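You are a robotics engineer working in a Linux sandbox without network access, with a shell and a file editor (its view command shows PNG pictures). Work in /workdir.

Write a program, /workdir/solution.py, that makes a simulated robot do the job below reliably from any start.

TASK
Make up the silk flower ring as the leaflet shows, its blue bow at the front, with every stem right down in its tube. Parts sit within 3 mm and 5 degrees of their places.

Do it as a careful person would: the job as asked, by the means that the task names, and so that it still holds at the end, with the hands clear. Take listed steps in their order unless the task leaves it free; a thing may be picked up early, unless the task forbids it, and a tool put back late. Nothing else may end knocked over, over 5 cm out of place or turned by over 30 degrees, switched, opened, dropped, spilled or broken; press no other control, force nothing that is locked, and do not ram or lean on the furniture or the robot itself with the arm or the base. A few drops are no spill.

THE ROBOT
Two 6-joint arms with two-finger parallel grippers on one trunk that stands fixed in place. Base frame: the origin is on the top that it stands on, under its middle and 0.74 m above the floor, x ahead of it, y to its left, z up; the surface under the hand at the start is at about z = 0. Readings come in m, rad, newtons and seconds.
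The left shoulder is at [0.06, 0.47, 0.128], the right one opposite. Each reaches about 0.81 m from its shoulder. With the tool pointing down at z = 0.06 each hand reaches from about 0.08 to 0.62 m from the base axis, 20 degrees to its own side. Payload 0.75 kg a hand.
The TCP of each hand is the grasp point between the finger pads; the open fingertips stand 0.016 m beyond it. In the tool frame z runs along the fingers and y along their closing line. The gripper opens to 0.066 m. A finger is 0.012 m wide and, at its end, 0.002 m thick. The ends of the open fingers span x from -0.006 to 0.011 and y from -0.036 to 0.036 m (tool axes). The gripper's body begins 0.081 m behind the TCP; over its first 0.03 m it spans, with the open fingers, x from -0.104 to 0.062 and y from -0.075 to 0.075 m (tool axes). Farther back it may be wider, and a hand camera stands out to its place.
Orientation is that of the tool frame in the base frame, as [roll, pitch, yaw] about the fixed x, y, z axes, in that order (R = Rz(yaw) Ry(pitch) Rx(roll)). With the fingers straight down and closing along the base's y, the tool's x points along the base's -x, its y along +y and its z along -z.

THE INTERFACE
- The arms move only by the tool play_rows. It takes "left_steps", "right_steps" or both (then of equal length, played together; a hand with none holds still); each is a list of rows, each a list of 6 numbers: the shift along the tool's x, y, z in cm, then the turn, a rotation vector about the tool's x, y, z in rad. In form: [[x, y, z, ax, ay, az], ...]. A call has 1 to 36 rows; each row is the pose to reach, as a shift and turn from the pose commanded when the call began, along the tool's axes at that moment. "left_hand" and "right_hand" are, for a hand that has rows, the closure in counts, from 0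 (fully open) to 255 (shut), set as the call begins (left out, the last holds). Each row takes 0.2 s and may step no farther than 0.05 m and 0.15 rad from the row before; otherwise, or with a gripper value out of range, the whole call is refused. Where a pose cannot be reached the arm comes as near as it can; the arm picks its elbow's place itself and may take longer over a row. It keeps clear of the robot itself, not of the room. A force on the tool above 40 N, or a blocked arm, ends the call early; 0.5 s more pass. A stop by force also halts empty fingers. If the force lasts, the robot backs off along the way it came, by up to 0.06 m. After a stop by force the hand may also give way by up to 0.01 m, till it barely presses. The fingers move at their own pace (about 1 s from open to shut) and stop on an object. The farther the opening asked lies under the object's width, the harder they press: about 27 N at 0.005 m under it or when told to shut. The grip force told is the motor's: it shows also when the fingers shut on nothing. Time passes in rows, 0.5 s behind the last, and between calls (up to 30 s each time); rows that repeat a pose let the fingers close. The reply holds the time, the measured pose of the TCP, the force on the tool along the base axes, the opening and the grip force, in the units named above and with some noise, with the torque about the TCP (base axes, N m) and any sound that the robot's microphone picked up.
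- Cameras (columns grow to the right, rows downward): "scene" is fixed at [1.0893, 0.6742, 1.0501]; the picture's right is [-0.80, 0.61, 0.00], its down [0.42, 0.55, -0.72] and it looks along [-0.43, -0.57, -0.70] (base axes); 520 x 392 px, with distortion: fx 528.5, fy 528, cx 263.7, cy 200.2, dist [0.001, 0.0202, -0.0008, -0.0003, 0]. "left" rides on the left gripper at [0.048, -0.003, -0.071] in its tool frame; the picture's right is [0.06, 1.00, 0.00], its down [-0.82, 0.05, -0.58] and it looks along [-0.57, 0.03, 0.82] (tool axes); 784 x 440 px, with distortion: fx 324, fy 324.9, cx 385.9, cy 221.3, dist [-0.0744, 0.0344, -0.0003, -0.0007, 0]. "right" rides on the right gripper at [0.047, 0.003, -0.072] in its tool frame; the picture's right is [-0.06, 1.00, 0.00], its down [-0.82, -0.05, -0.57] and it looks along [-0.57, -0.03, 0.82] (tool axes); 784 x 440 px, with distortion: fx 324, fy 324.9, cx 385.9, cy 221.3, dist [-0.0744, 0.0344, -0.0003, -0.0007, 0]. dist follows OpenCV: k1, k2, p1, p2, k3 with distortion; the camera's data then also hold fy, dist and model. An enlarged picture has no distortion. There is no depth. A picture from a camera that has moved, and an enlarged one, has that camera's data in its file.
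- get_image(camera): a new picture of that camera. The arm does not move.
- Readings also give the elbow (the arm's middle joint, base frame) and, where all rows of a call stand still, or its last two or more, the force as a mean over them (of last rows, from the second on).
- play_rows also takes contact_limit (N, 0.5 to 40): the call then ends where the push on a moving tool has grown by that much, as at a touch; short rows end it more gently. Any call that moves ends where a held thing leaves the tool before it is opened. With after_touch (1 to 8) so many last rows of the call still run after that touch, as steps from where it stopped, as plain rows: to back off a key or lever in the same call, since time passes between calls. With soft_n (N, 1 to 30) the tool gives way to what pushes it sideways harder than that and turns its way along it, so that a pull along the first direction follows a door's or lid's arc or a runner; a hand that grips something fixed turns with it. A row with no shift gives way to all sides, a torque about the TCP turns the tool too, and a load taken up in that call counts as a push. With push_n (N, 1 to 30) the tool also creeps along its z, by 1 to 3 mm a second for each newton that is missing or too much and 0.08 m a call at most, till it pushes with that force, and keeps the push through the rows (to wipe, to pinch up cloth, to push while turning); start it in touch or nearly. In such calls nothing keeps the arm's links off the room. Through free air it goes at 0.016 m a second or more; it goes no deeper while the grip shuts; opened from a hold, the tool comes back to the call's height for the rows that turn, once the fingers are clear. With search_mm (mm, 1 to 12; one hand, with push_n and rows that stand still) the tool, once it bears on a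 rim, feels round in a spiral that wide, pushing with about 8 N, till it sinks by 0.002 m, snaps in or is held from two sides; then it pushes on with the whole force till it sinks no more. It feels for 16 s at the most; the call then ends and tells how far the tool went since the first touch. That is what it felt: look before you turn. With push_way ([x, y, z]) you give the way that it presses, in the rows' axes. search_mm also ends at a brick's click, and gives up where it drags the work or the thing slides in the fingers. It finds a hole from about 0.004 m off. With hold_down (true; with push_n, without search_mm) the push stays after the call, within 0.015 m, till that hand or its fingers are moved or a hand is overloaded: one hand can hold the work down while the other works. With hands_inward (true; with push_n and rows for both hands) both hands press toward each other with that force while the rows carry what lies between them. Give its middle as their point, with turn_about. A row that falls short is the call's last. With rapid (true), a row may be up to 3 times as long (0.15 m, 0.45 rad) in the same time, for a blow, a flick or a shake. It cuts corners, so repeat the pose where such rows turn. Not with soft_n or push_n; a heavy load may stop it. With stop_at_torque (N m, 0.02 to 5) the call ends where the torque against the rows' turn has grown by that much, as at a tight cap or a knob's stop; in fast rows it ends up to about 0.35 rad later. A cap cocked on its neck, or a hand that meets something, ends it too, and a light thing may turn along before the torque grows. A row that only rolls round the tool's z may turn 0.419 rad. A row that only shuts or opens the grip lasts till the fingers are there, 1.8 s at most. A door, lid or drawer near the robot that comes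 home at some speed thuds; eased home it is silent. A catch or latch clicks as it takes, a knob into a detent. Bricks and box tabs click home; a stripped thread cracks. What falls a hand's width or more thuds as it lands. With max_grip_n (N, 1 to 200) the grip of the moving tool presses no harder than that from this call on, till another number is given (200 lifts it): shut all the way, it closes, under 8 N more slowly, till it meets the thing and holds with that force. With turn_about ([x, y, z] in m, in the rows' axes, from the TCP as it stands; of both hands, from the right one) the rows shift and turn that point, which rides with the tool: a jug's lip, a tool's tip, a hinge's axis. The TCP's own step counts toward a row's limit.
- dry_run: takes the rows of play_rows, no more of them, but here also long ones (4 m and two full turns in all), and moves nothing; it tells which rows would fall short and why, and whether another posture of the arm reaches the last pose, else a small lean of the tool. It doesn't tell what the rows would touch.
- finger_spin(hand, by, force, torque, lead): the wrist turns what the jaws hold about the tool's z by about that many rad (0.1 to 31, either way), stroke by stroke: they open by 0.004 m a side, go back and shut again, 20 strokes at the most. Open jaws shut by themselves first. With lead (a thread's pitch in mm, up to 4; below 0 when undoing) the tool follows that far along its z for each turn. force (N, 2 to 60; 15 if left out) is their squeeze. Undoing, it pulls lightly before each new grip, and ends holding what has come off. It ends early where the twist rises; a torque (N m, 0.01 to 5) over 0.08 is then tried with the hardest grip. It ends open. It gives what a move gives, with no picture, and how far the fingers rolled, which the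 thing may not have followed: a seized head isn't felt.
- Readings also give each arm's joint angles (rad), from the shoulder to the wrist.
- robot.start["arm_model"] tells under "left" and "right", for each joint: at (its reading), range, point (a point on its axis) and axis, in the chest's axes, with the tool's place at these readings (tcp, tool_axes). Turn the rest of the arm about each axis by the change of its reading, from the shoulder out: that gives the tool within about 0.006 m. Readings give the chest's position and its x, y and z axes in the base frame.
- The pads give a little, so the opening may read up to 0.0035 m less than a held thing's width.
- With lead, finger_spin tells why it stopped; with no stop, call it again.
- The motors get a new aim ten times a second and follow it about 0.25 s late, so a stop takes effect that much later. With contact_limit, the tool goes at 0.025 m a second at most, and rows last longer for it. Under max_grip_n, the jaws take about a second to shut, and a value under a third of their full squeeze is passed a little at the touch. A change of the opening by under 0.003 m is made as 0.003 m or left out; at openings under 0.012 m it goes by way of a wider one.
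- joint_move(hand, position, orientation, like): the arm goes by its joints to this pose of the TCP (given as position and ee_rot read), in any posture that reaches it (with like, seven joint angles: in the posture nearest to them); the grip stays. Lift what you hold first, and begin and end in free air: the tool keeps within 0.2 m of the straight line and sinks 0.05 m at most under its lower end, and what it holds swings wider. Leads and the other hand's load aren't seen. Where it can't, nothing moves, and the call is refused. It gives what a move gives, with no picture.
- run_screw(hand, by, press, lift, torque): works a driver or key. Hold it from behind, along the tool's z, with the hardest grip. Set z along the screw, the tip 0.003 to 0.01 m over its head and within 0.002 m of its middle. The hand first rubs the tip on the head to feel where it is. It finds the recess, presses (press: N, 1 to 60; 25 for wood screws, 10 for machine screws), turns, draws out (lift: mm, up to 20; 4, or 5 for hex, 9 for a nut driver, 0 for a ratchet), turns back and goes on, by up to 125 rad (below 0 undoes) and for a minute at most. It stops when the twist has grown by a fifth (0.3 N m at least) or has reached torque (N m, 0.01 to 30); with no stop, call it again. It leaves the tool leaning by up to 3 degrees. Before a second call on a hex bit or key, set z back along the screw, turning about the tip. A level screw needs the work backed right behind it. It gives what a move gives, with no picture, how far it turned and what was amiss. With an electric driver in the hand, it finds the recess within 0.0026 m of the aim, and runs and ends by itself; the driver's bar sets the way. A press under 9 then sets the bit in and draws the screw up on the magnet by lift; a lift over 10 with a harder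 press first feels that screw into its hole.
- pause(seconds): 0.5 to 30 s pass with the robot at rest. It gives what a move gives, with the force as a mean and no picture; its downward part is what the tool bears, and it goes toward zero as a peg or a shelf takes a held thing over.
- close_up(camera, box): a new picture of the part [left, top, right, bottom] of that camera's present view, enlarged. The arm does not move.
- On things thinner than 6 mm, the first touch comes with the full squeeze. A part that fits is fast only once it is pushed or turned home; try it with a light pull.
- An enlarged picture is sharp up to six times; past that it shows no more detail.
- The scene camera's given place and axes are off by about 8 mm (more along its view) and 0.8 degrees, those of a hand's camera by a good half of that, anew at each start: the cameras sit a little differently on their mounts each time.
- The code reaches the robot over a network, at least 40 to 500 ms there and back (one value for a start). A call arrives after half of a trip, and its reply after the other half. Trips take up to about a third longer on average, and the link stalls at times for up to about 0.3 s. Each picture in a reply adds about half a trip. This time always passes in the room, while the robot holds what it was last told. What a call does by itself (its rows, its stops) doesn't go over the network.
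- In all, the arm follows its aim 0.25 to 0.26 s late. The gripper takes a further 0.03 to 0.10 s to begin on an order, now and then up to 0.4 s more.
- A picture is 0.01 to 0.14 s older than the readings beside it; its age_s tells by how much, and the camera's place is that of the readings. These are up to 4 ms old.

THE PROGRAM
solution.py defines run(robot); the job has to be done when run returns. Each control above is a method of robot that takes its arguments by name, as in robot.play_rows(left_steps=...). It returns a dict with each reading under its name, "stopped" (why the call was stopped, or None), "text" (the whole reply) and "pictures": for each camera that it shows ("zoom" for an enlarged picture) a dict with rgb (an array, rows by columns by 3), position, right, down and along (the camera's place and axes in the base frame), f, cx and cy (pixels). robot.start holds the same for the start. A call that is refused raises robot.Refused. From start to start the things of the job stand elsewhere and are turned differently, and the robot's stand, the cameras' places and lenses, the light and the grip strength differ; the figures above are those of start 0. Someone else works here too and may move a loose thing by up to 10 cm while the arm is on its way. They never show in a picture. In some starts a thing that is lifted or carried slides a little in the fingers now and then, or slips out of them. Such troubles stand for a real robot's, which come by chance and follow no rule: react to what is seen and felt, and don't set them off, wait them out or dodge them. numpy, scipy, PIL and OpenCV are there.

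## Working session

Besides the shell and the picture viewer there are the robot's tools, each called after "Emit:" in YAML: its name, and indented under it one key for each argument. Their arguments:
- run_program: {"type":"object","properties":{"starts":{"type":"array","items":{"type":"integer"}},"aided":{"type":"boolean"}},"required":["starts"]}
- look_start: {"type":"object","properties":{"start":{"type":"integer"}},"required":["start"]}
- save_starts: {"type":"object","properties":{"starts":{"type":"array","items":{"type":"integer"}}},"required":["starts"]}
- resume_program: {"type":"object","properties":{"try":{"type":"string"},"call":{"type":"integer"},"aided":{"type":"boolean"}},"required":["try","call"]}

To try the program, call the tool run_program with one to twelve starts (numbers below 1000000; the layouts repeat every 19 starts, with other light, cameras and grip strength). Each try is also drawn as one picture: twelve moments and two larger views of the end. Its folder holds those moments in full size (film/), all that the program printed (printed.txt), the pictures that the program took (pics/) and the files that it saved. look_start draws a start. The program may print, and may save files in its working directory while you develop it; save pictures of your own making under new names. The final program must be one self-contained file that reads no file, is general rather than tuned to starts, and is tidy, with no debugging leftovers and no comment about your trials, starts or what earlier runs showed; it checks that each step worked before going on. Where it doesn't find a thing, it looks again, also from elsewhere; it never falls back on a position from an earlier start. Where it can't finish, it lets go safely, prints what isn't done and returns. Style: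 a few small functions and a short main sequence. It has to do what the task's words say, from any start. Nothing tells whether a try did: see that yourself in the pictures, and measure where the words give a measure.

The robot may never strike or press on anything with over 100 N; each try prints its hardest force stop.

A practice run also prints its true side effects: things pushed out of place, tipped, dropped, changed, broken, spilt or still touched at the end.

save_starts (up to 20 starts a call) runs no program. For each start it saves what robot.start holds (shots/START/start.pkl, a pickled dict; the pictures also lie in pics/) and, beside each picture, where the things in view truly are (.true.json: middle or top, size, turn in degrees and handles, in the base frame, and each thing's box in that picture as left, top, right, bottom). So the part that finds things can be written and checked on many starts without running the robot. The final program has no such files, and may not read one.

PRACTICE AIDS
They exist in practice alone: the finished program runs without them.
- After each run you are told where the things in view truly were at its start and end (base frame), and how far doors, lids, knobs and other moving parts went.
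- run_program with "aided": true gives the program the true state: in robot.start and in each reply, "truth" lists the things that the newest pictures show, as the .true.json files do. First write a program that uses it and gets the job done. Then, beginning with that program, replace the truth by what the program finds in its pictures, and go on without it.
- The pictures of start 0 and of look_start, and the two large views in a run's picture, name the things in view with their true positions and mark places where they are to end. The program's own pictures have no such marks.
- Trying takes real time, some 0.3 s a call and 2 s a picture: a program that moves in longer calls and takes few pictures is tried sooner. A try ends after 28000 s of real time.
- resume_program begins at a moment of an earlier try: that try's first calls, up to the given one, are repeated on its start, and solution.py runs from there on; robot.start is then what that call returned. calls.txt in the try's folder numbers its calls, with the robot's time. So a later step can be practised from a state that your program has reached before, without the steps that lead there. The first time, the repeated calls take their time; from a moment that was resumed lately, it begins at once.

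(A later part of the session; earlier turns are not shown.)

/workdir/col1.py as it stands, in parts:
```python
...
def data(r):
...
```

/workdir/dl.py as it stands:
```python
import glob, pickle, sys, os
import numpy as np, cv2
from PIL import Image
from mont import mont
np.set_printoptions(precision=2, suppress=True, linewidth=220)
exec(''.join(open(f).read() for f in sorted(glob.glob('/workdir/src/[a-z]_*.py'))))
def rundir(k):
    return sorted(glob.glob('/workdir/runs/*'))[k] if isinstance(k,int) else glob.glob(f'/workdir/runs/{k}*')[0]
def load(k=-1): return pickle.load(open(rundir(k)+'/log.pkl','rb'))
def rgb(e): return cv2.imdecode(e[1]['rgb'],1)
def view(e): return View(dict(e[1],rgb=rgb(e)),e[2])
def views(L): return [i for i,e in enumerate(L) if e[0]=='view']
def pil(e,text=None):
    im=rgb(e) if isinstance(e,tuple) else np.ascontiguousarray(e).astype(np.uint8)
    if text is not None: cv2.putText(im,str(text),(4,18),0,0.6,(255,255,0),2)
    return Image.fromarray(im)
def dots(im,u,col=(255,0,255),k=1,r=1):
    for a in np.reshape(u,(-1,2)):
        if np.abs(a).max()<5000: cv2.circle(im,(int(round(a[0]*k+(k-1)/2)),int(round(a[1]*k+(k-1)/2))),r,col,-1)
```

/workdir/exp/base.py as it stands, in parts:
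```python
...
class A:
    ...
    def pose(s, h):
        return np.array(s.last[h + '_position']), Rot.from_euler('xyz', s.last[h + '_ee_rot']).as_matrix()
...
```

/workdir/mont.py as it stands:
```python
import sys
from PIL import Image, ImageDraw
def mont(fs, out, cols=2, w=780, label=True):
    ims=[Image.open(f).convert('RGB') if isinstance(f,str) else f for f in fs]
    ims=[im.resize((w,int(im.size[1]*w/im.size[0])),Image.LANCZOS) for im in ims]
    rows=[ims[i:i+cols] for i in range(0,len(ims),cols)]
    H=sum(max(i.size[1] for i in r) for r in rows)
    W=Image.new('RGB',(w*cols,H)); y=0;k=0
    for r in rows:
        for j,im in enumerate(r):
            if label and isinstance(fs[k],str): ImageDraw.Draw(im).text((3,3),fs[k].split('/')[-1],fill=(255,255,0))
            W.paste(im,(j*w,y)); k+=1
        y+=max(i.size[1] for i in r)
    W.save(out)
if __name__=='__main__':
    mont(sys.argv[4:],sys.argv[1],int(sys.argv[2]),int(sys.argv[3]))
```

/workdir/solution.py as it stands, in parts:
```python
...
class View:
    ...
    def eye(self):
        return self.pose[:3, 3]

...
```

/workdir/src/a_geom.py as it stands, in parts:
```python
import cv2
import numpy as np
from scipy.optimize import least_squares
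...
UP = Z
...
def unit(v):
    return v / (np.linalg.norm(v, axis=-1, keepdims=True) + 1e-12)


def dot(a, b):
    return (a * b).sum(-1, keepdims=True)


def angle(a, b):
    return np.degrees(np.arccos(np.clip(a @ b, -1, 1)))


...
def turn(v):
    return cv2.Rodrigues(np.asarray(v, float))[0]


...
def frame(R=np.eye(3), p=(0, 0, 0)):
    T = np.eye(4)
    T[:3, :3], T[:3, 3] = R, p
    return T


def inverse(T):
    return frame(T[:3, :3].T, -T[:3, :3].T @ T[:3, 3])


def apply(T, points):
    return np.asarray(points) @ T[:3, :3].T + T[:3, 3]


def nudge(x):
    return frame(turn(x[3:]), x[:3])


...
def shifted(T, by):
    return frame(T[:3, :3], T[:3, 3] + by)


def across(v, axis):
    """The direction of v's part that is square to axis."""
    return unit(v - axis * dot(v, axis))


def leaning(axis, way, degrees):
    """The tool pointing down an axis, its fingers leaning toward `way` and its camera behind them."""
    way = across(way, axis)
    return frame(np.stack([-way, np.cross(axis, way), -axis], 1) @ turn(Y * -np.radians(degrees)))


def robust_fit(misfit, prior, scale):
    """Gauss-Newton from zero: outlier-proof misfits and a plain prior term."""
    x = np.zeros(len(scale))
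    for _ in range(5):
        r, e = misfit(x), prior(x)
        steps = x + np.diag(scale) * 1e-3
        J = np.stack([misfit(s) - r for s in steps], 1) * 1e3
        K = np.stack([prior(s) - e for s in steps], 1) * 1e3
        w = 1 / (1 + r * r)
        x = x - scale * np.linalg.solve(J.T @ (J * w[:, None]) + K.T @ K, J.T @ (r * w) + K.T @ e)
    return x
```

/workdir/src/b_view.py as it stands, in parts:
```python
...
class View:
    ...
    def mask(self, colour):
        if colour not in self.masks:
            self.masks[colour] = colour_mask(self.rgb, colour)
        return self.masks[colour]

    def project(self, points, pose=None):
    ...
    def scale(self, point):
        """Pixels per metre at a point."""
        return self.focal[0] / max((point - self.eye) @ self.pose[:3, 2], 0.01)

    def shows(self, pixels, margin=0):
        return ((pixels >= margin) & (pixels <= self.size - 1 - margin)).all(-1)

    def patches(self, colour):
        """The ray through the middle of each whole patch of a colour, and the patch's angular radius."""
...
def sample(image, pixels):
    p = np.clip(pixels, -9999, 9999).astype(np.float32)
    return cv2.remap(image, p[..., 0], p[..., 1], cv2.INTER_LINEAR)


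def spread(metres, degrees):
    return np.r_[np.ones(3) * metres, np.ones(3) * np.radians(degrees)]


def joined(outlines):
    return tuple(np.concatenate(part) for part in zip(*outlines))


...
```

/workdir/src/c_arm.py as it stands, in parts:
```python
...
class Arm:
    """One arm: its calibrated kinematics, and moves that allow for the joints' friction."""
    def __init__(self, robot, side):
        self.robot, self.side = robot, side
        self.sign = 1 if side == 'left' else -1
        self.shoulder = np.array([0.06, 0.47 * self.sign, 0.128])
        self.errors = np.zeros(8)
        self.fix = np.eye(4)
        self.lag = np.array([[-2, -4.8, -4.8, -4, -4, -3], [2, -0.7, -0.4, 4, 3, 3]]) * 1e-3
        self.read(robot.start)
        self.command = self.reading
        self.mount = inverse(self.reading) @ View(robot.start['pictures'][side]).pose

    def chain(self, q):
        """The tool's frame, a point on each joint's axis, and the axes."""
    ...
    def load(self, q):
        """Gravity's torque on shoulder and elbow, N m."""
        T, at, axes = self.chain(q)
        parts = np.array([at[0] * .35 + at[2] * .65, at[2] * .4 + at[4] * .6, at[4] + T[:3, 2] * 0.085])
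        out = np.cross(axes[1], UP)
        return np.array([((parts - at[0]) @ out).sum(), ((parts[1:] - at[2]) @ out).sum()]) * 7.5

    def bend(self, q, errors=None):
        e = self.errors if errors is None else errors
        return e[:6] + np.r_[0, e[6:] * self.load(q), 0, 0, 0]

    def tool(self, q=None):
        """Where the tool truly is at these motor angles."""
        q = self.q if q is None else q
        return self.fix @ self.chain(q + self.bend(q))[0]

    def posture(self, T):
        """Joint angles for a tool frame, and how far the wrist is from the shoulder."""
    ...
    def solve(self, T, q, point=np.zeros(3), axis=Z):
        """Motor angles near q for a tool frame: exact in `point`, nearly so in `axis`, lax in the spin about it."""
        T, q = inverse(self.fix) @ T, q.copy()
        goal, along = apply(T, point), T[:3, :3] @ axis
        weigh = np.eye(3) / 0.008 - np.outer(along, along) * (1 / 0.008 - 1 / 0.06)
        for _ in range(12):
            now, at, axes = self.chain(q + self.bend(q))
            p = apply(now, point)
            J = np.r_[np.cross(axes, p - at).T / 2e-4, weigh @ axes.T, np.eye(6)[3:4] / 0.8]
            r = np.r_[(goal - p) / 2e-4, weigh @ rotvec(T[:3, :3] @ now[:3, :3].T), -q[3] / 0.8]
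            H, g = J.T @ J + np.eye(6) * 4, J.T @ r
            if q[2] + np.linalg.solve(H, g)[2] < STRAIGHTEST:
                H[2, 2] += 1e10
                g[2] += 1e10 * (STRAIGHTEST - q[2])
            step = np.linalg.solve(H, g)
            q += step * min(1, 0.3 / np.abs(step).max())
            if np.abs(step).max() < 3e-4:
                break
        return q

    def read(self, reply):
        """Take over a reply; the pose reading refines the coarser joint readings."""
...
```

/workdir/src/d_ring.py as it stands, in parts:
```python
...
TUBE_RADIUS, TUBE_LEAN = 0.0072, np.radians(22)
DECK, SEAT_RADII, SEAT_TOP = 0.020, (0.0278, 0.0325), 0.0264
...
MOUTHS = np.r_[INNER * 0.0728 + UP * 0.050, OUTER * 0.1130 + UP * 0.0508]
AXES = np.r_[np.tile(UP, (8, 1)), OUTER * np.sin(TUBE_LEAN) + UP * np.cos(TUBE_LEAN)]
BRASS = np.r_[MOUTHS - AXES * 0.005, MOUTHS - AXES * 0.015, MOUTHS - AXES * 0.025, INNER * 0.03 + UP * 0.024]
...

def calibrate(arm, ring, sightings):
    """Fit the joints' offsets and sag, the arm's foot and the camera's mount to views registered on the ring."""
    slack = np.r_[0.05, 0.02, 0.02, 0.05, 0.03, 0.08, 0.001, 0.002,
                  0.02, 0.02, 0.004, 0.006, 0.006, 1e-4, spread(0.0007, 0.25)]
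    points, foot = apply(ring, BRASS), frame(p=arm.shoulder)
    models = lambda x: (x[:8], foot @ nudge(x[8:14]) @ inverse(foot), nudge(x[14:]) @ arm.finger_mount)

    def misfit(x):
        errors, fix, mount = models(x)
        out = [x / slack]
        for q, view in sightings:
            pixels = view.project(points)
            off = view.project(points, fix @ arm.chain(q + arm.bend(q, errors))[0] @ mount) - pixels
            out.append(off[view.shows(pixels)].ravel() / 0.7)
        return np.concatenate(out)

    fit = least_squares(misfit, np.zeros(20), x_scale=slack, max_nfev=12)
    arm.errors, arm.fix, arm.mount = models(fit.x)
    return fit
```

```bash
cd /workdir; python - <<'E'
s=open('src/c_arm.py').read()
s=s.replace('''        self.errors = np.zeros(8)
        self.fix = np.eye(4)
''','''        self.errors, self.fix, self.flange = np.zeros(8), np.eye(4), np.eye(4)
''')
s=s.replace("return self.fix @ self.chain(q + self.bend(q))[0]","return self.fix @ self.chain(q + self.bend(q))[0] @ self.flange")
s=s.replace("T, q = inverse(self.fix) @ T, q.copy()","T, q, point = inverse(self.fix) @ T @ inverse(self.flange), q.copy(), apply(self.flange, point)")
s=s.replace('''    def bend(self, q, errors=None):
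        e = self.errors if errors is None else errors
        return e[:6] + np.r_[0, e[6:] * self.load(q), 0, 0, 0]
''','''    def bend(self, q):
        return self.errors[:6] + np.r_[0, self.errors[6:] * self.load(q), 0, 0, 0]
''')
open('src/c_arm.py','w').write(s)
s=open('src/d_ring.py').read()
old=s[s.index('def calibrate'):]
new='''def calibrate(arm, mount, ring, sightings):
    """Fit the joints' offsets and sag, the arm's foot and its hand to views registered on the ring."""
    slack = np.r_[0.05, 0.02, 0.02, 0.05, 0.03, 0.08, 0.001, 0.002,
                  0.02, 0.02, 0.004, 0.006, 0.006, 1e-4, spread(0.0007, 0.25)]
    points, foot = apply(ring, BRASS), frame(p=arm.shoulder)

    def misfit(x):
        arm.errors, arm.fix = x[:8], foot @ nudge(x[8:14]) @ inverse(foot)
        arm.flange, arm.mount = frame(p=x[14:17]), frame(turn(x[17:])) @ mount
        out = [x / slack]
        for q, view in sightings:
            pixels = view.project(points)
            out.append((view.project(points, arm.tool(q) @ arm.mount) - pixels)[view.shows(pixels)].ravel() / 0.7)
        return np.concatenate(out)

    x = least_squares(misfit, np.zeros(20), x_scale=slack, max_nfev=12).x
    note('fit', x * 1000) if len(sightings) > 6 else 0  # dev
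    return np.sqrt((misfit(x)[20:] ** 2).mean())
'''
s=s.replace(old,new)
open('src/d_ring.py','w').write(s)
s=open('src/a_geom.py').read()
s=s.replace("import cv2\n","from collections import namedtuple\nfrom itertools import combinations, product\n\nimport cv2\n")
s=s.replace('''def robust_fit''','''def standing(foot, axis, way=X):
    """The frame of a round part: z along its axis, x toward `way`."""
    way = across(way, axis)
    return frame(np.stack([way, np.cross(axis, way), axis], 1), foot)


def meeting(eyes, rays, weights=1.0):
    """The point nearest to some rays."""
    M = (np.eye(3) - rays[:, :, None] * rays[:, None]) * np.reshape(weights, (-1, 1, 1))
    return np.linalg.solve(M.sum(0) + np.eye(3) * 1e-9, np.einsum('nij,nj->i', M, eyes))


def robust_fit''')
open('src/a_geom.py','w').write(s)
E
cat > src/e_parts.py <<'E'


# ---------------------------------------------------------------- the parts, and how they are seen

# Lengths run up from the part's foot. The mark is the coloured patch by which a part is found,
# the shank is what goes into its place, and span is the stretch of the shank that can be seen.
Kind = namedtuple('Kind', 'name length radius hold colour mark mark_radius shank shank_colour span')
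STEM = (0.003, 'green', (0.004, 0.052))
DAISY = Kind('daisy', 0.082, 0.0220, 0.076, 'gold', 0.079, 0.0058, *STEM)
ROSE = Kind('rose', 0.090, 0.0190, 0.078, 'pink', 0.079, 0.0166, *STEM)
ANEMONE = Kind('anemone', 0.085, 0.0210, 0.076, 'purple', 0.0753, 0.0184, *STEM)
BERRY = Kind('berry sprig', 0.092, 0.0175, 0.077, 'red', 0.076, 0.0170, *STEM)
EUCALYPTUS = Kind('eucalyptus sprig', 0.089, 0.0200, 0.077, 'teal', 0.077, 0.0176, *STEM)
CUP = Kind('candle cup', 0.029, 0.0262, 0.024, 'gold', 0.0145, 0.0285, 0.0262, 'gold', (0.003, 0.026))
CANDLE = Kind('candle', 0.0905, 0.0212, 0.080, 'gold', 0.100, 0.0055, 0.0212, 'cream', (0.004, 0.070))
KINDS = (DAISY, ROSE, ANEMONE, BERRY, EUCALYPTUS, CUP, CANDLE)
BOARD = 0.0095

# The leaflet, in the ring's frame: the tubes count from the bow, anticlockwise from above.
Place = namedtuple('Place', 'kind mouth axis depth')
PATTERN = [DAISY, ROSE, ANEMONE, ROSE] * 2 + [BERRY, EUCALYPTUS] * 4
PLACES = [Place(kind, mouth, axis, 0.030) for kind, mouth, axis in zip(PATTERN, MOUTHS, AXES)]
PLACES += [Place(CUP, UP * SEAT_TOP, UP, 0.0064), Place(CANDLE, UP * 0.049, UP, 0.026)]
STEPS = ([16, 0, 7, 6, 4, 5, 1, 2, 3], [8, 9, 15, 14, 12, 10, 13, 11], [17])


class Part:
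    def __init__(self, kind, pose):
        self.kind, self.pose, self.place = kind, pose, None

    @property
    def mark(self):
        return apply(self.pose, UP * self.kind.mark)


def marks(views, kind):
    """Points where two or more views agree on a patch of this kind's colour and size."""
    seen = np.reshape([np.r_[view.eye, p] for view in views for p in view.patches(kind.colour)], (-1, 7))
    guess = seen[:, :3] + seen[:, 3:6] * kind.mark_radius / seen[:, 6:]
    seen = seen[(np.abs(guess - [0.45, 0, 0.07]) < [0.4, 0.7, 0.15]).all(1)]
    eyes, rays, near = seen[:, :3], seen[:, 3:6], seen[:, 6] / kind.mark_radius
    groups, used, found = [], np.zeros(len(seen), bool), []
    for pair in map(list, combinations(range(len(seen)), 2)):
        if abs(rays[pair[0]] @ rays[pair[1]]) < 0.97:
            to = meeting(eyes[pair], rays[pair]) - eyes
            agree = (np.linalg.norm(np.cross(rays, to), axis=1) < 0.004) & (abs(dot(rays, to)[:, 0] * near - 1) < 0.25)
            groups += [agree] * int(agree[pair].all())
    for agree in sorted(groups, key=lambda g: -g.sum()):
        if (agree & ~used).sum() >= max(2, agree.sum() * 0.7):
            found.append(meeting(eyes[agree], rays[agree], near[agree]))
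            used |= agree
    return found


def standing_parts(views):
    """The parts that these views show upright on a rack or on the table."""
    parts = []
    for kind in KINDS:
        for mark in marks(views, kind):
            foot = mark - UP * kind.mark
            low = -0.004 if kind in (CUP, CANDLE) else BOARD - 0.005
            if low < foot[2] < BOARD + 0.005 and all(np.hypot(*(p.mark - mark)[:2]) > 0.03 for p in parts):
                parts.append(Part(kind, frame(p=foot)))
    return parts


def shank_points(view, kind, pose, reach):
    """Seek a part's shank near a pose; gives its heights, and points and normals of the planes it is seen in."""
    foot, axis = pose[:3, 3], pose[:3, 2]
    side, cell = np.cross(axis, foot - view.eye), 2e-4
    half, side = kind.shank / np.sqrt(max(1 - kind.shank ** 2 / (side @ side), 0.5)), unit(side)
    s, t = np.linspace(*kind.span, 25), np.arange(-reach, reach, cell)
    grid = foot + s[:, None, None] * axis + t[:, None] * side
    at = lambda image, by: sample(image, view.project(grid + side * by))
    blur = max(1.5 / view.scale(foot), 5e-4)
    left, right = (np.linalg.norm(at(view.rgb, by + blur) - at(view.rgb, by - blur), axis=2) for by in (-half, half))
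    inside = [at(view.mask(kind.shank_colour), half * k) for k in (-0.6, 0, 0.6)]
    fit = np.mean(inside, 0) * (left * right) ** 0.25 * view.shows(view.project(grid), 2)
    tops, slopes = np.arange(-0.4, 0.4, 0.01) * reach, np.arange(-1, 1, 0.008) * reach / 0.075
    lines = (tops[:, None, None] + slopes[:, None] * (kind.hold - s)).reshape(-1, len(s))
    lines = np.clip(np.round((lines + reach) / cell).astype(int), 5, len(t) - 6)
    rows = np.arange(len(s))
    near = lines[fit[rows, lines].sum(1).argmax()][:, None] + np.arange(-4, 5)
    w = np.take_along_axis(fit, near, 1)
    seen = w.max(1) > max(2.0, 0.5 * np.sort(w.max(1))[-6])
    points = foot + s[:, None] * axis + ((w ** 8 * t[near]).sum(1) / (w ** 8 + 1e-9).sum(1))[:, None] * side
    return s[seen], points[seen], unit(np.cross(axis, points[seen] - view.eye))


def gauge(views, kind, pose):
    """Correct a held part's pose by its shank; also gives how many points of each view agree."""
    grip, slack = frame(p=UP * kind.hold), np.r_[0.003, 0.001, 1e-5, np.radians([4, 6, 1e-3])]
    if kind in (CUP, CANDLE):
        slack = slack * [1, 0.4, 1, 0.3, 0.4, 1]
    moved, now = lambda x: pose @ grip @ nudge(x) @ inverse(grip), pose
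    for reach in (0.03, 0.006):
        seen = [shank_points(view, kind, now, reach) for view in views]
        off = lambda T, s, points, normals: dot(T[:3, 3] + s[:, None] * T[:3, 2] - points, normals)[:, 0]
        x = robust_fit(lambda x: off(moved(x), *joined(seen)) / (reach / 12), lambda x: x / slack, slack)
        now = moved(x)
    return now, [int((abs(off(now, *one)) < 7e-4).sum()) for one in seen]
E
cat > src/f_plan.py <<'E'


# ---------------------------------------------------------------- choosing a grasp

PAD = np.array([0.0025, 0, 0.004])
Grasp = namedtuple('Grasp', 'cost arm part lean take put')


def held_pose(kind, lean):
    """A part's frame in the tool frame, when the tool leans from the part's axis by so many degrees."""
    return inverse(frame(p=UP * kind.hold) @ leaning(UP, X, lean) @ frame(p=-PAD))


def hand_points(opening):
    """Points on the fingers, the camera, the gripper's body and the wrist, in the tool frame."""
    fingers = [(0.0025 + x * (0.006 + 0.28 * back), y * (opening / 2 + 0.002 + 0.41 * back), 0.016 - back)
               for x, y, back in product((-1, 0, 1), (-1, 1), (0, 0.01, 0.02, 0.04, 0.06, 0.08))]
    return np.array([*fingers, *product((0.04, 0.062), (-0.015, 0.015), (-0.066,)),
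                     *product((-0.025, 0.02, 0.062), np.linspace(-0.075, 0.075, 7), (-0.081, -0.11)),
                     *product((-0.104, -0.065), (-0.025, 0, 0.025), (-0.081, -0.135)),
                     *product((-0.045, 0.045), (-0.03, 0.03), (-0.15, -0.2, -0.24))])


def clearance(points, cylinders):
    """The least distance from points to the leaflet and to cylinders (top, axis, radius) that reach far down."""
    tops, axes, radii = cylinders
    to = points[:, None] - tops
    above = dot(to, axes)
    beside = np.linalg.norm(to - above * axes, axis=2) - radii
    above = above[..., 0]
    gaps = np.hypot(np.maximum(above, 0), np.maximum(beside, 0)) + np.minimum(np.maximum(above, beside), 0)
    x, y, z = points.T
    return min(gaps.min(), np.max([(x - 0.29 + 0.6 * z) * 0.86, np.abs(y + 0.055) - 0.24, z - 0.27], 0).min())


def obstacles(ring, parts):
    rows = [(UP * BOARD, UP, 2), (ring[:3, 3] + UP * DECK, UP, 0.125)]
    rows += [(apply(ring, mouth), ring[:3, :3] @ axis, TUBE_RADIUS) for mouth, axis in zip(MOUTHS, AXES)]
    rows += [(apply(p.pose, UP * p.kind.length), p.pose[:3, 2], p.kind.radius) for p in parts]
    rows += [(p.mark + UP * 0.014, UP, 0.005) for p in parts if p.kind is CANDLE]
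    return [np.array(column) for column in zip(*rows)]


def best_spin(arm, pose, held, points, cylinders, spins):
    """Turn a part's frame about its axis so that the hand is clear and within reach; gives a cost and that frame."""
    best = (np.inf, None)
    for spin in spins:
        way = turn(UP * np.radians(spin)) @ ((pose[:3, 3] - arm.shoulder) * [1, 1, 0])
        part = standing(pose[:3, 3], pose[:3, 2], way)
        T = part @ inverse(held)
        (q, far), (_, far_above) = arm.posture(T), arm.posture(shifted(T, pose[:3, 2] * 0.035))
        cost = (max(far, far_above - 0.004, 0.585) - 0.585) ** 2 / 0.005 ** 2 + (spin / 50) ** 2 + (q[3] / 0.7) ** 2
        if cost < min(best[0], 15) and abs(q[3]) < 1.3 and -1.7 < q[4] < 2.1 and abs(q[5]) < 2.8:
            gap = clearance(np.r_[apply(T, points), apply(T, points - Z * 0.03)], cylinders)
            cost += (max(0.015 - gap, 0) / 0.005) ** 2
            if gap > -0.002 and cost < best[0]:
                best = (cost, part)
    return best


def choose_grasp(arm, sources, target, ring, parts):
    """The easiest way for an arm to take one of these parts to a target pose, or None."""
    kind, best = sources[0].kind, None
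    spins = [0, 15, -15, 30, -30, 45, -45, 60, -60, 80, -80, 100, -100]
    for part in sources:
        cylinders = obstacles(ring, [p for p in parts if p is not part])
        for lean in range(5, 66, 5):
            held, cost = held_pose(kind, lean), ((lean - 15) / 15) ** 2
            if best and cost > best.cost:
                continue
            putting, put = best_spin(arm, target, held, hand_points(2 * kind.radius + 0.008), cylinders, spins[:7])
            if put is not None:
                taking, take = best_spin(arm, part.pose, held, hand_points(2 * kind.radius + 0.02), cylinders, spins)
                if take is not None and (not best or cost + taking + putting < best.cost):
                    best = Grasp(cost + taking + putting, arm, part, lean, take, put)
    return best
E
cat >> dl.py <<'E'
def note(*a): pass
def keep(*a,**k): pass
E
cat > pl1.py <<'E'
from col1 import *
import time
class Fake:
    def __init__(s,k): s.start=pickle.load(open(f'shots/{k}/start.pkl','rb'))
for r in sorted(glob.glob('runs/009*')):
    L,ring,vs,things=data(r[5:]); t=time.time()
    parts=standing_parts(vs); print(r,len(parts),round(time.time()-t,1),[(p.kind.name,(p.pose[:3,3]*1000).round()) for p in parts if p.kind in (CUP,CANDLE)], np.array([p.pose[2,3]*1000 for p in parts]).round())
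    arms=[Arm(Fake(0),s) for s in ('left','right')]
    for a in arms:
        c=[e[1] for e in L if e[0]=='cal' and e[1]['side']==a.side][0]; a.fix=c['fix']
    for i in sum(STEPS,[]):
        P=PLACES[i]; target=ring@standing(P.mouth-P.axis*P.depth,P.axis); t=time.time()
        G=[]
        for a in arms:
            src=[p for p in parts if p.kind is P.kind and p.place is None and p.pose[1,3]*a.sign>-0.05]
            if src and P.mouth[1]*a.sign>-0.02: G.append(choose_grasp(a,src,target,ring,parts))
        G=[g for g in G if g]
        if not G: print('  ',i,P.kind.name,'NONE'); continue
        g=min(G,key=lambda g:g.cost); H=inverse(held_pose(P.kind,g.lean)); cyl=obstacles(ring,[p for p in parts if p is not g.part]); out=[]
        for F,o in ((g.take,.02),(g.put,.008)):
            T=F@H; q,far=g.arm.posture(T); out+=[round(far*1000),round(clearance(apply(T,hand_points(2*P.kind.radius+o)),cyl)*1000),round(angle(T[:3,2],-UP)),q[3:].round(1)]
        if r[-1] in '058' and (g.cost>2 or r[-1]=='0'): print('  ',i,P.kind.name[:5],g.arm.side[0],round(g.cost,1),'lean',g.lean,g.part.pose[:2,3],*out,round(time.time()-t,1))
        g.part.pose=target; g.part.place=i
E
python pl1.py
```

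```text
runs/009_start0 23 3.0 [('candle cup', array([ 578., -273.,    9.])), ('candle cup', array([484., -68.,   7.])), ('candle', array([379., 152.,  10.])), ('candle', array([447.,  68.,   6.])), ('candle', array([ 429., -187.,    1.])), ('candle', array([ 472., -107.,   10.]))] [ 8.  8. 12.  9. 10.  8.  8. 10. 10.  9. 10. 13. 10. 10. 11.  9. 13.  9.  7. 10.  6.  1. 10.]
   16 candl r 8.9 lean 10 [ 0.58 -0.27] 549 5 10 [-0.2  1.2  1.2] 567 6 10 [ 0.   1.2 -0.3] 0.3
   0 daisy r 1.1 lean 25 [ 0.54 -0.15] 517 17 25 [ 0.1  0.9 -0.4] 580 12 25 [-0.   1.1  0. ] 0.1
   7 rose r 0.0 lean 15 [ 0.48 -0.43] 398 15 15 [-0.   0.8  0. ] 570 15 15 [-0.   1.3  0. ] 0.0
   6 anemo r 6.3 lean 10 [ 0.57 -0.35] 520 17 10 [-0.1  1.2  0.3] 545 4 10 [ 0.1  1.3 -0.8] 0.1
   4 daisy r 0.0 lean 15 [ 0.49 -0.35] 420 18 15 [-0.   0.9  0. ] 512 14 15 [-0.   1.1  0. ] 0.0
   5 rose r 5.2 lean 10 [ 0.4  -0.34] 362 13 10 [-0.   0.9  0. ] 512 4 10 [-0.1  1.2  0.3] 0.1
   1 rose l 3.5 lean 35 [0.47 0.23] 407 15 35 [-0.7  0.7  1.2] 583 19 35 [-0.   0.9  0. ] 0.0
   2 anemo l 0.4 lean 25 [0.46 0.31] 391 23 25 [-0.   0.6  0.1] 568 17 25 [-0.   1.1  0. ] 0.0
   3 rose l 4.6 lean 20 [0.56 0.16] 558 15 20 [-0.1  1.1  0.4] 571 5 20 [-0.   1.2  0. ] 0.1
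   8 berry l 15.3 lean 60 [0.56 0.31] 368 28 60 [ 0.2 -0.2 -0.2] 586 9 50 [-0.1  0.6 -0.2] 0.1
   9 eucal l 0.4 lean 15 [0.55 0.23] 534 45 15 [-0.   1.1  0. ] 579 17 28 [-0.4  1.2 -0.1] 0.0
   15 eucal r 5.1 lean 45 [ 0.39 -0.42] 213 64 45 [-0.6  0.1  0.6] 566 14 37 [ 0.4  0.9 -0.2] 0.0
   14 berry r 0.4 lean 15 [ 0.57 -0.43] 488 65 15 [-0.  1.  0.] 527 19 25 [0.4 1.1 0. ] 0.0
   12 berry r 0.3 lean 15 [ 0.49 -0.27] 451 39 15 [-0.   0.9  0. ] 377 23 35 [-0.3  0.4 -0. ] 0.0
   10 berry l 12.9 lean 5 [0.38 0.23] 422 17 5 [-0.   1.1  0.1] 505 -2 26 [-0.3  0.9  1.1] 0.1
   13 eucalyptus sprig NONE
   11 eucal l 0.2 lean 15 [0.47 0.15] 497 25 15 [-0.  1.  0.] 493 21 33 [0.3 0.7 0.1] 0.0
   17 candl r 0.1 lean 15 [ 0.43 -0.19] 443 16 15 [-0.   0.9  0. ] 565 16 15 [ 0.1  1.3 -0.3] 0.1
runs/009_start1 22 3.0 [('candle cup', array([ 588., -267.,   10.])), ('candle cup', array([474., -36.,   7.])), ('candle', array([345., 199.,  10.])), ('candle', array([458.,  82.,   9.])), ('candle', array([385.,  62.,  -1.])), ('candle', array([458., -73.,  11.]))] [ 9.  9.  9. 10.  9.  9. 10.  9. 10. 13. 11. 12. 10. 11.  9. 10. 10.  7. 10.  9. -1. 11.]
   13 eucalyptus sprig NONE
runs/009_start4 21 2.9 [('candle cup', array([ 534., -263.,   10.])), ('candle cup', array([470., -24.,   1.])), ('candle', array([369., 170.,  10.])), ('candle', array([353., -80.,   4.])), ('candle', array([ 430., -156.,    5.]))] [12. 10.  9.  9.  9.  9. 10. 10. 12. 10. 10. 12. 11. 10. 12.  9. 10.  1. 10.  4.  5.]
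   13 eucalyptus sprig NONE
runs/009_start5 23 2.9 [('candle cup', array([ 559., -294.,   10.])), ('candle cup', array([504., -48.,   7.])), ('candle', array([382., 148.,  10.])), ('candle', array([465.,  55.,   8.])), ('candle', array([384.,  19.,  12.])), ('candle', array([ 469., -183.,    6.])), ('candle', array([ 385., -117.,   14.]))] [ 8. 11.  9. 10.  9. 10. 10. 10. 12. 10. 11. 13. 10. 10.  9. 10. 10.  7. 10.  8. 12.  6. 14.]
   16 candl r 11.2 lean 15 [ 0.56 -0.29] 546 6 15 [ 0.3  1.4 -1.8] 584 6 15 [-0.   1.2  0.1] 0.3
   0 daisy r 3.2 lean 35 [ 0.38 -0.3 ] 298 17 35 [ 0.7  0.5 -1.2] 577 35 35 [-0.   0.9  0.1] 0.1
   5 rose r 5.0 lean 10 [ 0.38 -0.37] 339 14 10 [-0.   0.9  0.1] 546 4 10 [-0.1  1.3  0.3] 0.1
   3 rose l 5.8 lean 15 [0.47 0.23] 435 27 15 [-0.   0.9  0. ] 563 3 15 [-0.   1.2  0. ] 0.1
   8 berry l 10.1 lean 60 [0.56 0.31] 344 27 60 [ 0.2 -0.3 -0.2] 574 12 48 [-0.1  0.6 -0.2] 0.1
   15 eucal r 9.0 lean 55 [ 0.37 -0.45] 160 66 55 [ 0.7 -0.3 -0.5] 562 10 42 [0.1 0.7 0.3] 0.0
   12 berry r 4.9 lean 25 [ 0.47 -0.3 ] 390 55 25 [-0.1  0.6  0.1] 406 6 38 [ 0.4  0.4 -1.2] 0.1
   10 berry l 7.0 lean 5 [0.38 0.22] 403 22 5 [-0.   1.1  0. ] 481 2 27 [-0.3  0.8  0.5] 0.1
   13 eucalyptus sprig NONE
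   11 eucal l 2.7 lean 25 [0.47 0.15] 442 17 25 [-0.   0.7  0.1] 436 8 40 [-0.2  0.4  0.8] 0.1
runs/009_start7 21 2.6 [('candle cup', array([ 543., -275.,   10.])), ('candle cup', array([476., -30.,   8.])), ('candle', array([342., 163.,  12.])), ('candle', array([437., 105.,   6.])), ('candle', array([463., -68.,  10.]))] [10. 12.  8.  9. 10. 10. 11.  8. 13. 11. 11.  9. 10.  9.  9. 10. 10.  8. 12.  6. 10.]
   13 eucalyptus sprig NONE
runs/009_start8 25 3.1 [('candle cup', array([ 570., -278.,   10.])), ('candle cup', array([460., -44.,   1.])), ('candle', array([363., 171.,  10.])), ('candle', array([512.,  50.,   0.])), ('candle', array([421.,  62.,   5.])), ('candle', array([338.,  30.,  14.])), ('candle', array([ 685., -266.,    5.])), ('candle', array([ 422., -175.,    5.])), ('candle', array([ 339., -107.,   14.]))] [ 9.  9.  9. 10.  9. 10.  9.  9.  9. 10. 12. 13. 10. 10. 11. 10. 10.  1. 10.  0.  5. 14.  5.  5. 14.]
   16 candl r 10.2 lean 5 [ 0.57 -0.28] 540 9 5 [ 0.   1.2 -0.5] 587 2 5 [ 0.   1.4 -0.2] 0.4
   5 rose r 4.9 lean 20 [ 0.4  -0.37] 321 17 20 [-0.2  0.7  0.5] 479 4 20 [-0.   0.9  0. ] 0.1
   1 rose l 2.3 lean 30 [0.55 0.16] 502 15 30 [ 0.4  0.8 -0.8] 572 15 30 [-0.3  1.1  0.7] 0.1
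   3 rose l 5.5 lean 15 [0.45 0.25] 427 25 15 [-0.   0.9  0. ] 540 3 15 [-0.   1.1  0. ] 0.1
   8 berry l 8.4 lean 50 [0.55 0.32] 370 25 50 [-0.8  0.   0.8] 579 11 39 [-0.2  0.8 -0.2] 0.1
   9 eucal l 2.9 lean 10 [0.45 0.16] 481 31 10 [-0.   1.1  0. ] 575 9 31 [-0.5  1.4  1. ] 0.2
   15 eucal r 2.5 lean 35 [ 0.39 -0.45] 248 64 35 [-0.1  0.3  0.2] 576 17 32 [ 0.4  1.1 -0.2] 0.0
   12 berry r 3.7 lean 20 [ 0.48 -0.29] 418 62 20 [-0.   0.8  0.1] 398 7 32 [ 0.1  0.5 -0.9] 0.1
   10 berry l 6.8 lean 5 [0.36 0.25] 390 20 5 [-0.  1.  0.] 457 3 27 [-0.3  0.8  0.5] 0.1
   13 eucalyptus sprig NONE
   11 eucal l 2.5 lean 15 [0.54 0.24] 505 65 15 [-0.  1.  0.] 436 7 34 [0.3 0.6 0.1] 0.1
```

```bash
cd /workdir; python - <<'E'
s=open('src/e_parts.py').read()
s=s.replace('''def marks(views, kind):
    """Points where two or more views agree on a patch of this kind's colour and size."""
''','''def marks(views, kind, ring):
    """Points where two or more views agree on a patch of this kind's colour and size, the surest first."""
''')
s=s.replace('''    eyes, rays, near =''','''    if kind.colour == 'gold':
        brass = apply(ring, np.r_[BRASS, [UP * DECK]])
        seen = seen[np.linalg.norm(np.cross(seen[:, None, 3:6], brass - seen[:, None, :3]), axis=2).min(1) > 0.01]
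    eyes, rays, near =''')
old=s[s.index('def standing_parts'):s.index('def shank_points')]
new='''def standing_parts(views, ring):
    """The parts that these views show upright on a rack or on the table."""
    parts = []
    for kind in KINDS:
        low, wanted = -0.004 if kind in (CUP, CANDLE) else BOARD - 0.005, sum(p.kind is kind for p in PLACES)
        for foot in (mark - UP * kind.mark for mark in marks(views, kind, ring)):
            apart = all(np.hypot(*(p.pose[:3, 3] - foot)[:2]) > 0.03 for p in parts)
            if wanted and apart and low < foot[2] < BOARD + 0.005 and np.hypot(*(foot - ring[:3, 3])[:2]) > 0.125:
                parts.append(Part(kind, frame(p=foot)))
                wanted -= 1
    return parts


'''
s=s.replace(old,new)
open('src/e_parts.py','w').write(s)
E
sed -i 's/standing_parts(vs)/standing_parts(vs,ring)/' pl1.py; python pl1.py
```

```text
runs/009_start0 18 0.9 [('candle cup', array([ 578., -273.,    9.])), ('candle', array([379., 152.,  10.]))] [ 8.  8.  9. 10.  8.  8. 10. 10.  9. 10. 13. 10. 10. 11.  9. 13.  9. 10.]
   16 candl r 5.9 lean 10 [ 0.58 -0.27] 549 5 10 [-0.2  1.2  1.2] 566 11 10 [-0.   1.2  0. ] 0.1
   0 daisy r 0.9 lean 25 [ 0.4  -0.27] 346 13 25 [ 0.2  0.6 -0.4] 580 35 25 [-0.   1.1  0. ] 0.0
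   7 rose r 0.0 lean 15 [ 0.48 -0.43] 398 15 15 [-0.   0.8  0. ] 570 15 15 [-0.   1.3  0. ] 0.0
   6 anemo r 0.1 lean 15 [ 0.57 -0.35] 503 17 15 [-0.1  1.   0.3] 518 29 15 [-0.   1.1  0. ] 0.0
   4 daisy r 0.0 lean 15 [ 0.49 -0.35] 420 18 15 [-0.   0.9  0. ] 512 36 15 [-0.   1.1  0. ] 0.0
   5 rose r 5.0 lean 20 [ 0.4  -0.34] 330 13 20 [-0.2  0.7  0.5] 478 5 20 [ 0.1  0.9 -0.3] 0.1
   1 rose l 3.5 lean 35 [0.47 0.23] 407 15 35 [-0.7  0.7  1.2] 583 19 35 [-0.   0.9  0. ] 0.0
   2 anemo l 0.4 lean 25 [0.46 0.31] 391 23 25 [-0.   0.6  0.1] 568 20 25 [-0.   1.1  0. ] 0.0
   3 rose l 4.6 lean 20 [0.56 0.16] 558 15 20 [-0.1  1.1  0.4] 571 5 20 [-0.   1.2  0. ] 0.1
   8 berry l 15.3 lean 60 [0.56 0.31] 368 28 60 [ 0.2 -0.2 -0.2] 586 9 50 [-0.1  0.6 -0.2] 0.1
   9 eucal l 0.4 lean 15 [0.55 0.23] 534 45 15 [-0.   1.1  0. ] 579 17 28 [-0.4  1.2 -0.1] 0.0
   15 eucal r 5.1 lean 45 [ 0.39 -0.42] 213 64 45 [-0.6  0.1  0.6] 566 14 37 [ 0.4  0.9 -0.2] 0.0
   14 berry r 0.4 lean 15 [ 0.57 -0.43] 488 65 15 [-0.  1.  0.] 527 19 25 [0.4 1.1 0. ] 0.0
   12 berry r 0.3 lean 15 [ 0.49 -0.27] 451 55 15 [-0.   0.9  0. ] 377 23 35 [-0.3  0.4 -0. ] 0.0
   10 berry l 0.3 lean 10 [0.38 0.23] 405 14 10 [-0.   1.   0.1] 481 14 32 [-0.2  0.7  0.2] 0.0
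   13 eucalyptus sprig NONE
   11 eucal l 0.2 lean 15 [0.47 0.15] 497 26 15 [-0.  1.  0.] 493 21 33 [0.3 0.7 0.1] 0.0
   17 candl l 4.6 lean 40 [0.38 0.15] 347 20 40 [-0.2  0.3  0.2] 574 8 40 [-0.   0.8  0. ] 0.0
runs/009_start1 18 0.8 [('candle cup', array([ 588., -267.,   10.])), ('candle', array([345., 199.,  10.]))] [ 9.  9.  9. 10.  9.  9. 10.  9. 10. 13. 11. 12. 10. 11.  9. 10. 10. 10.]
   13 eucalyptus sprig NONE
runs/009_start4 18 0.8 [('candle cup', array([ 534., -263.,   10.])), ('candle', array([369., 170.,  10.]))] [12. 10.  9.  9.  9.  9. 10. 10. 12. 10. 10. 12. 11. 10. 12.  9. 10. 10.]
   13 eucalyptus sprig NONE
runs/009_start5 18 0.9 [('candle cup', array([ 559., -294.,   10.])), ('candle', array([382., 148.,  10.]))] [ 8. 11.  9. 10.  9. 10. 10. 10. 12. 10. 11. 13. 10. 10.  9. 10. 10. 10.]
   16 candl r 8.7 lean 15 [ 0.56 -0.29] 546 6 15 [ 0.3  1.4 -1.8] 584 11 15 [-0.   1.2  0.1] 0.1
   0 daisy r 3.2 lean 35 [ 0.38 -0.3 ] 298 17 35 [ 0.7  0.5 -1.2] 577 35 35 [-0.   0.9  0.1] 0.1
   5 rose r 5.0 lean 10 [ 0.38 -0.37] 339 14 10 [-0.   0.9  0.1] 546 4 10 [-0.1  1.3  0.3] 0.1
   3 rose l 4.7 lean 20 [0.47 0.23] 417 28 20 [-0.   0.8  0.1] 546 4 20 [-0.   1.1  0. ] 0.1
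   8 berry l 10.1 lean 60 [0.56 0.31] 344 27 60 [ 0.2 -0.3 -0.2] 574 12 48 [-0.1  0.6 -0.2] 0.1
   15 eucal r 9.0 lean 55 [ 0.37 -0.45] 160 66 55 [ 0.7 -0.3 -0.5] 562 10 42 [0.1 0.7 0.3] 0.0
   13 eucalyptus sprig NONE
runs/009_start7 18 0.8 [('candle cup', array([ 543., -275.,   10.])), ('candle', array([342., 163.,  12.]))] [10. 12.  8.  9. 10. 10. 11.  8. 13. 11. 11.  9. 10.  9.  9. 10. 10. 12.]
   13 eucalyptus sprig NONE
runs/009_start8 18 0.9 [('candle cup', array([ 570., -278.,   10.])), ('candle', array([363., 171.,  10.]))] [ 9.  9.  9. 10.  9. 10.  9.  9.  9. 10. 12. 13. 10. 10. 11. 10. 10. 10.]
   16 candl r 4.0 lean 5 [ 0.57 -0.28] 540 9 5 [ 0.   1.2 -0.5] 587 12 5 [-0.   1.4  0. ] 0.1
   5 rose r 4.9 lean 20 [ 0.4  -0.37] 321 17 20 [-0.2  0.7  0.5] 479 4 20 [-0.   0.9  0. ] 0.1
   3 rose l 4.7 lean 20 [0.45 0.25] 409 26 20 [-0.   0.8  0. ] 522 4 20 [-0.  1.  0.] 0.1
   8 berry l 7.4 lean 55 [0.55 0.32] 356 26 55 [ 0.3 -0.1 -0.2] 564 14 44 [-0.2  0.7 -0.2] 0.1
   15 eucal r 2.5 lean 35 [ 0.39 -0.45] 248 64 35 [-0.1  0.3  0.2] 576 17 32 [ 0.4  1.1 -0.2] 0.0
   13 eucalyptus sprig NONE
```

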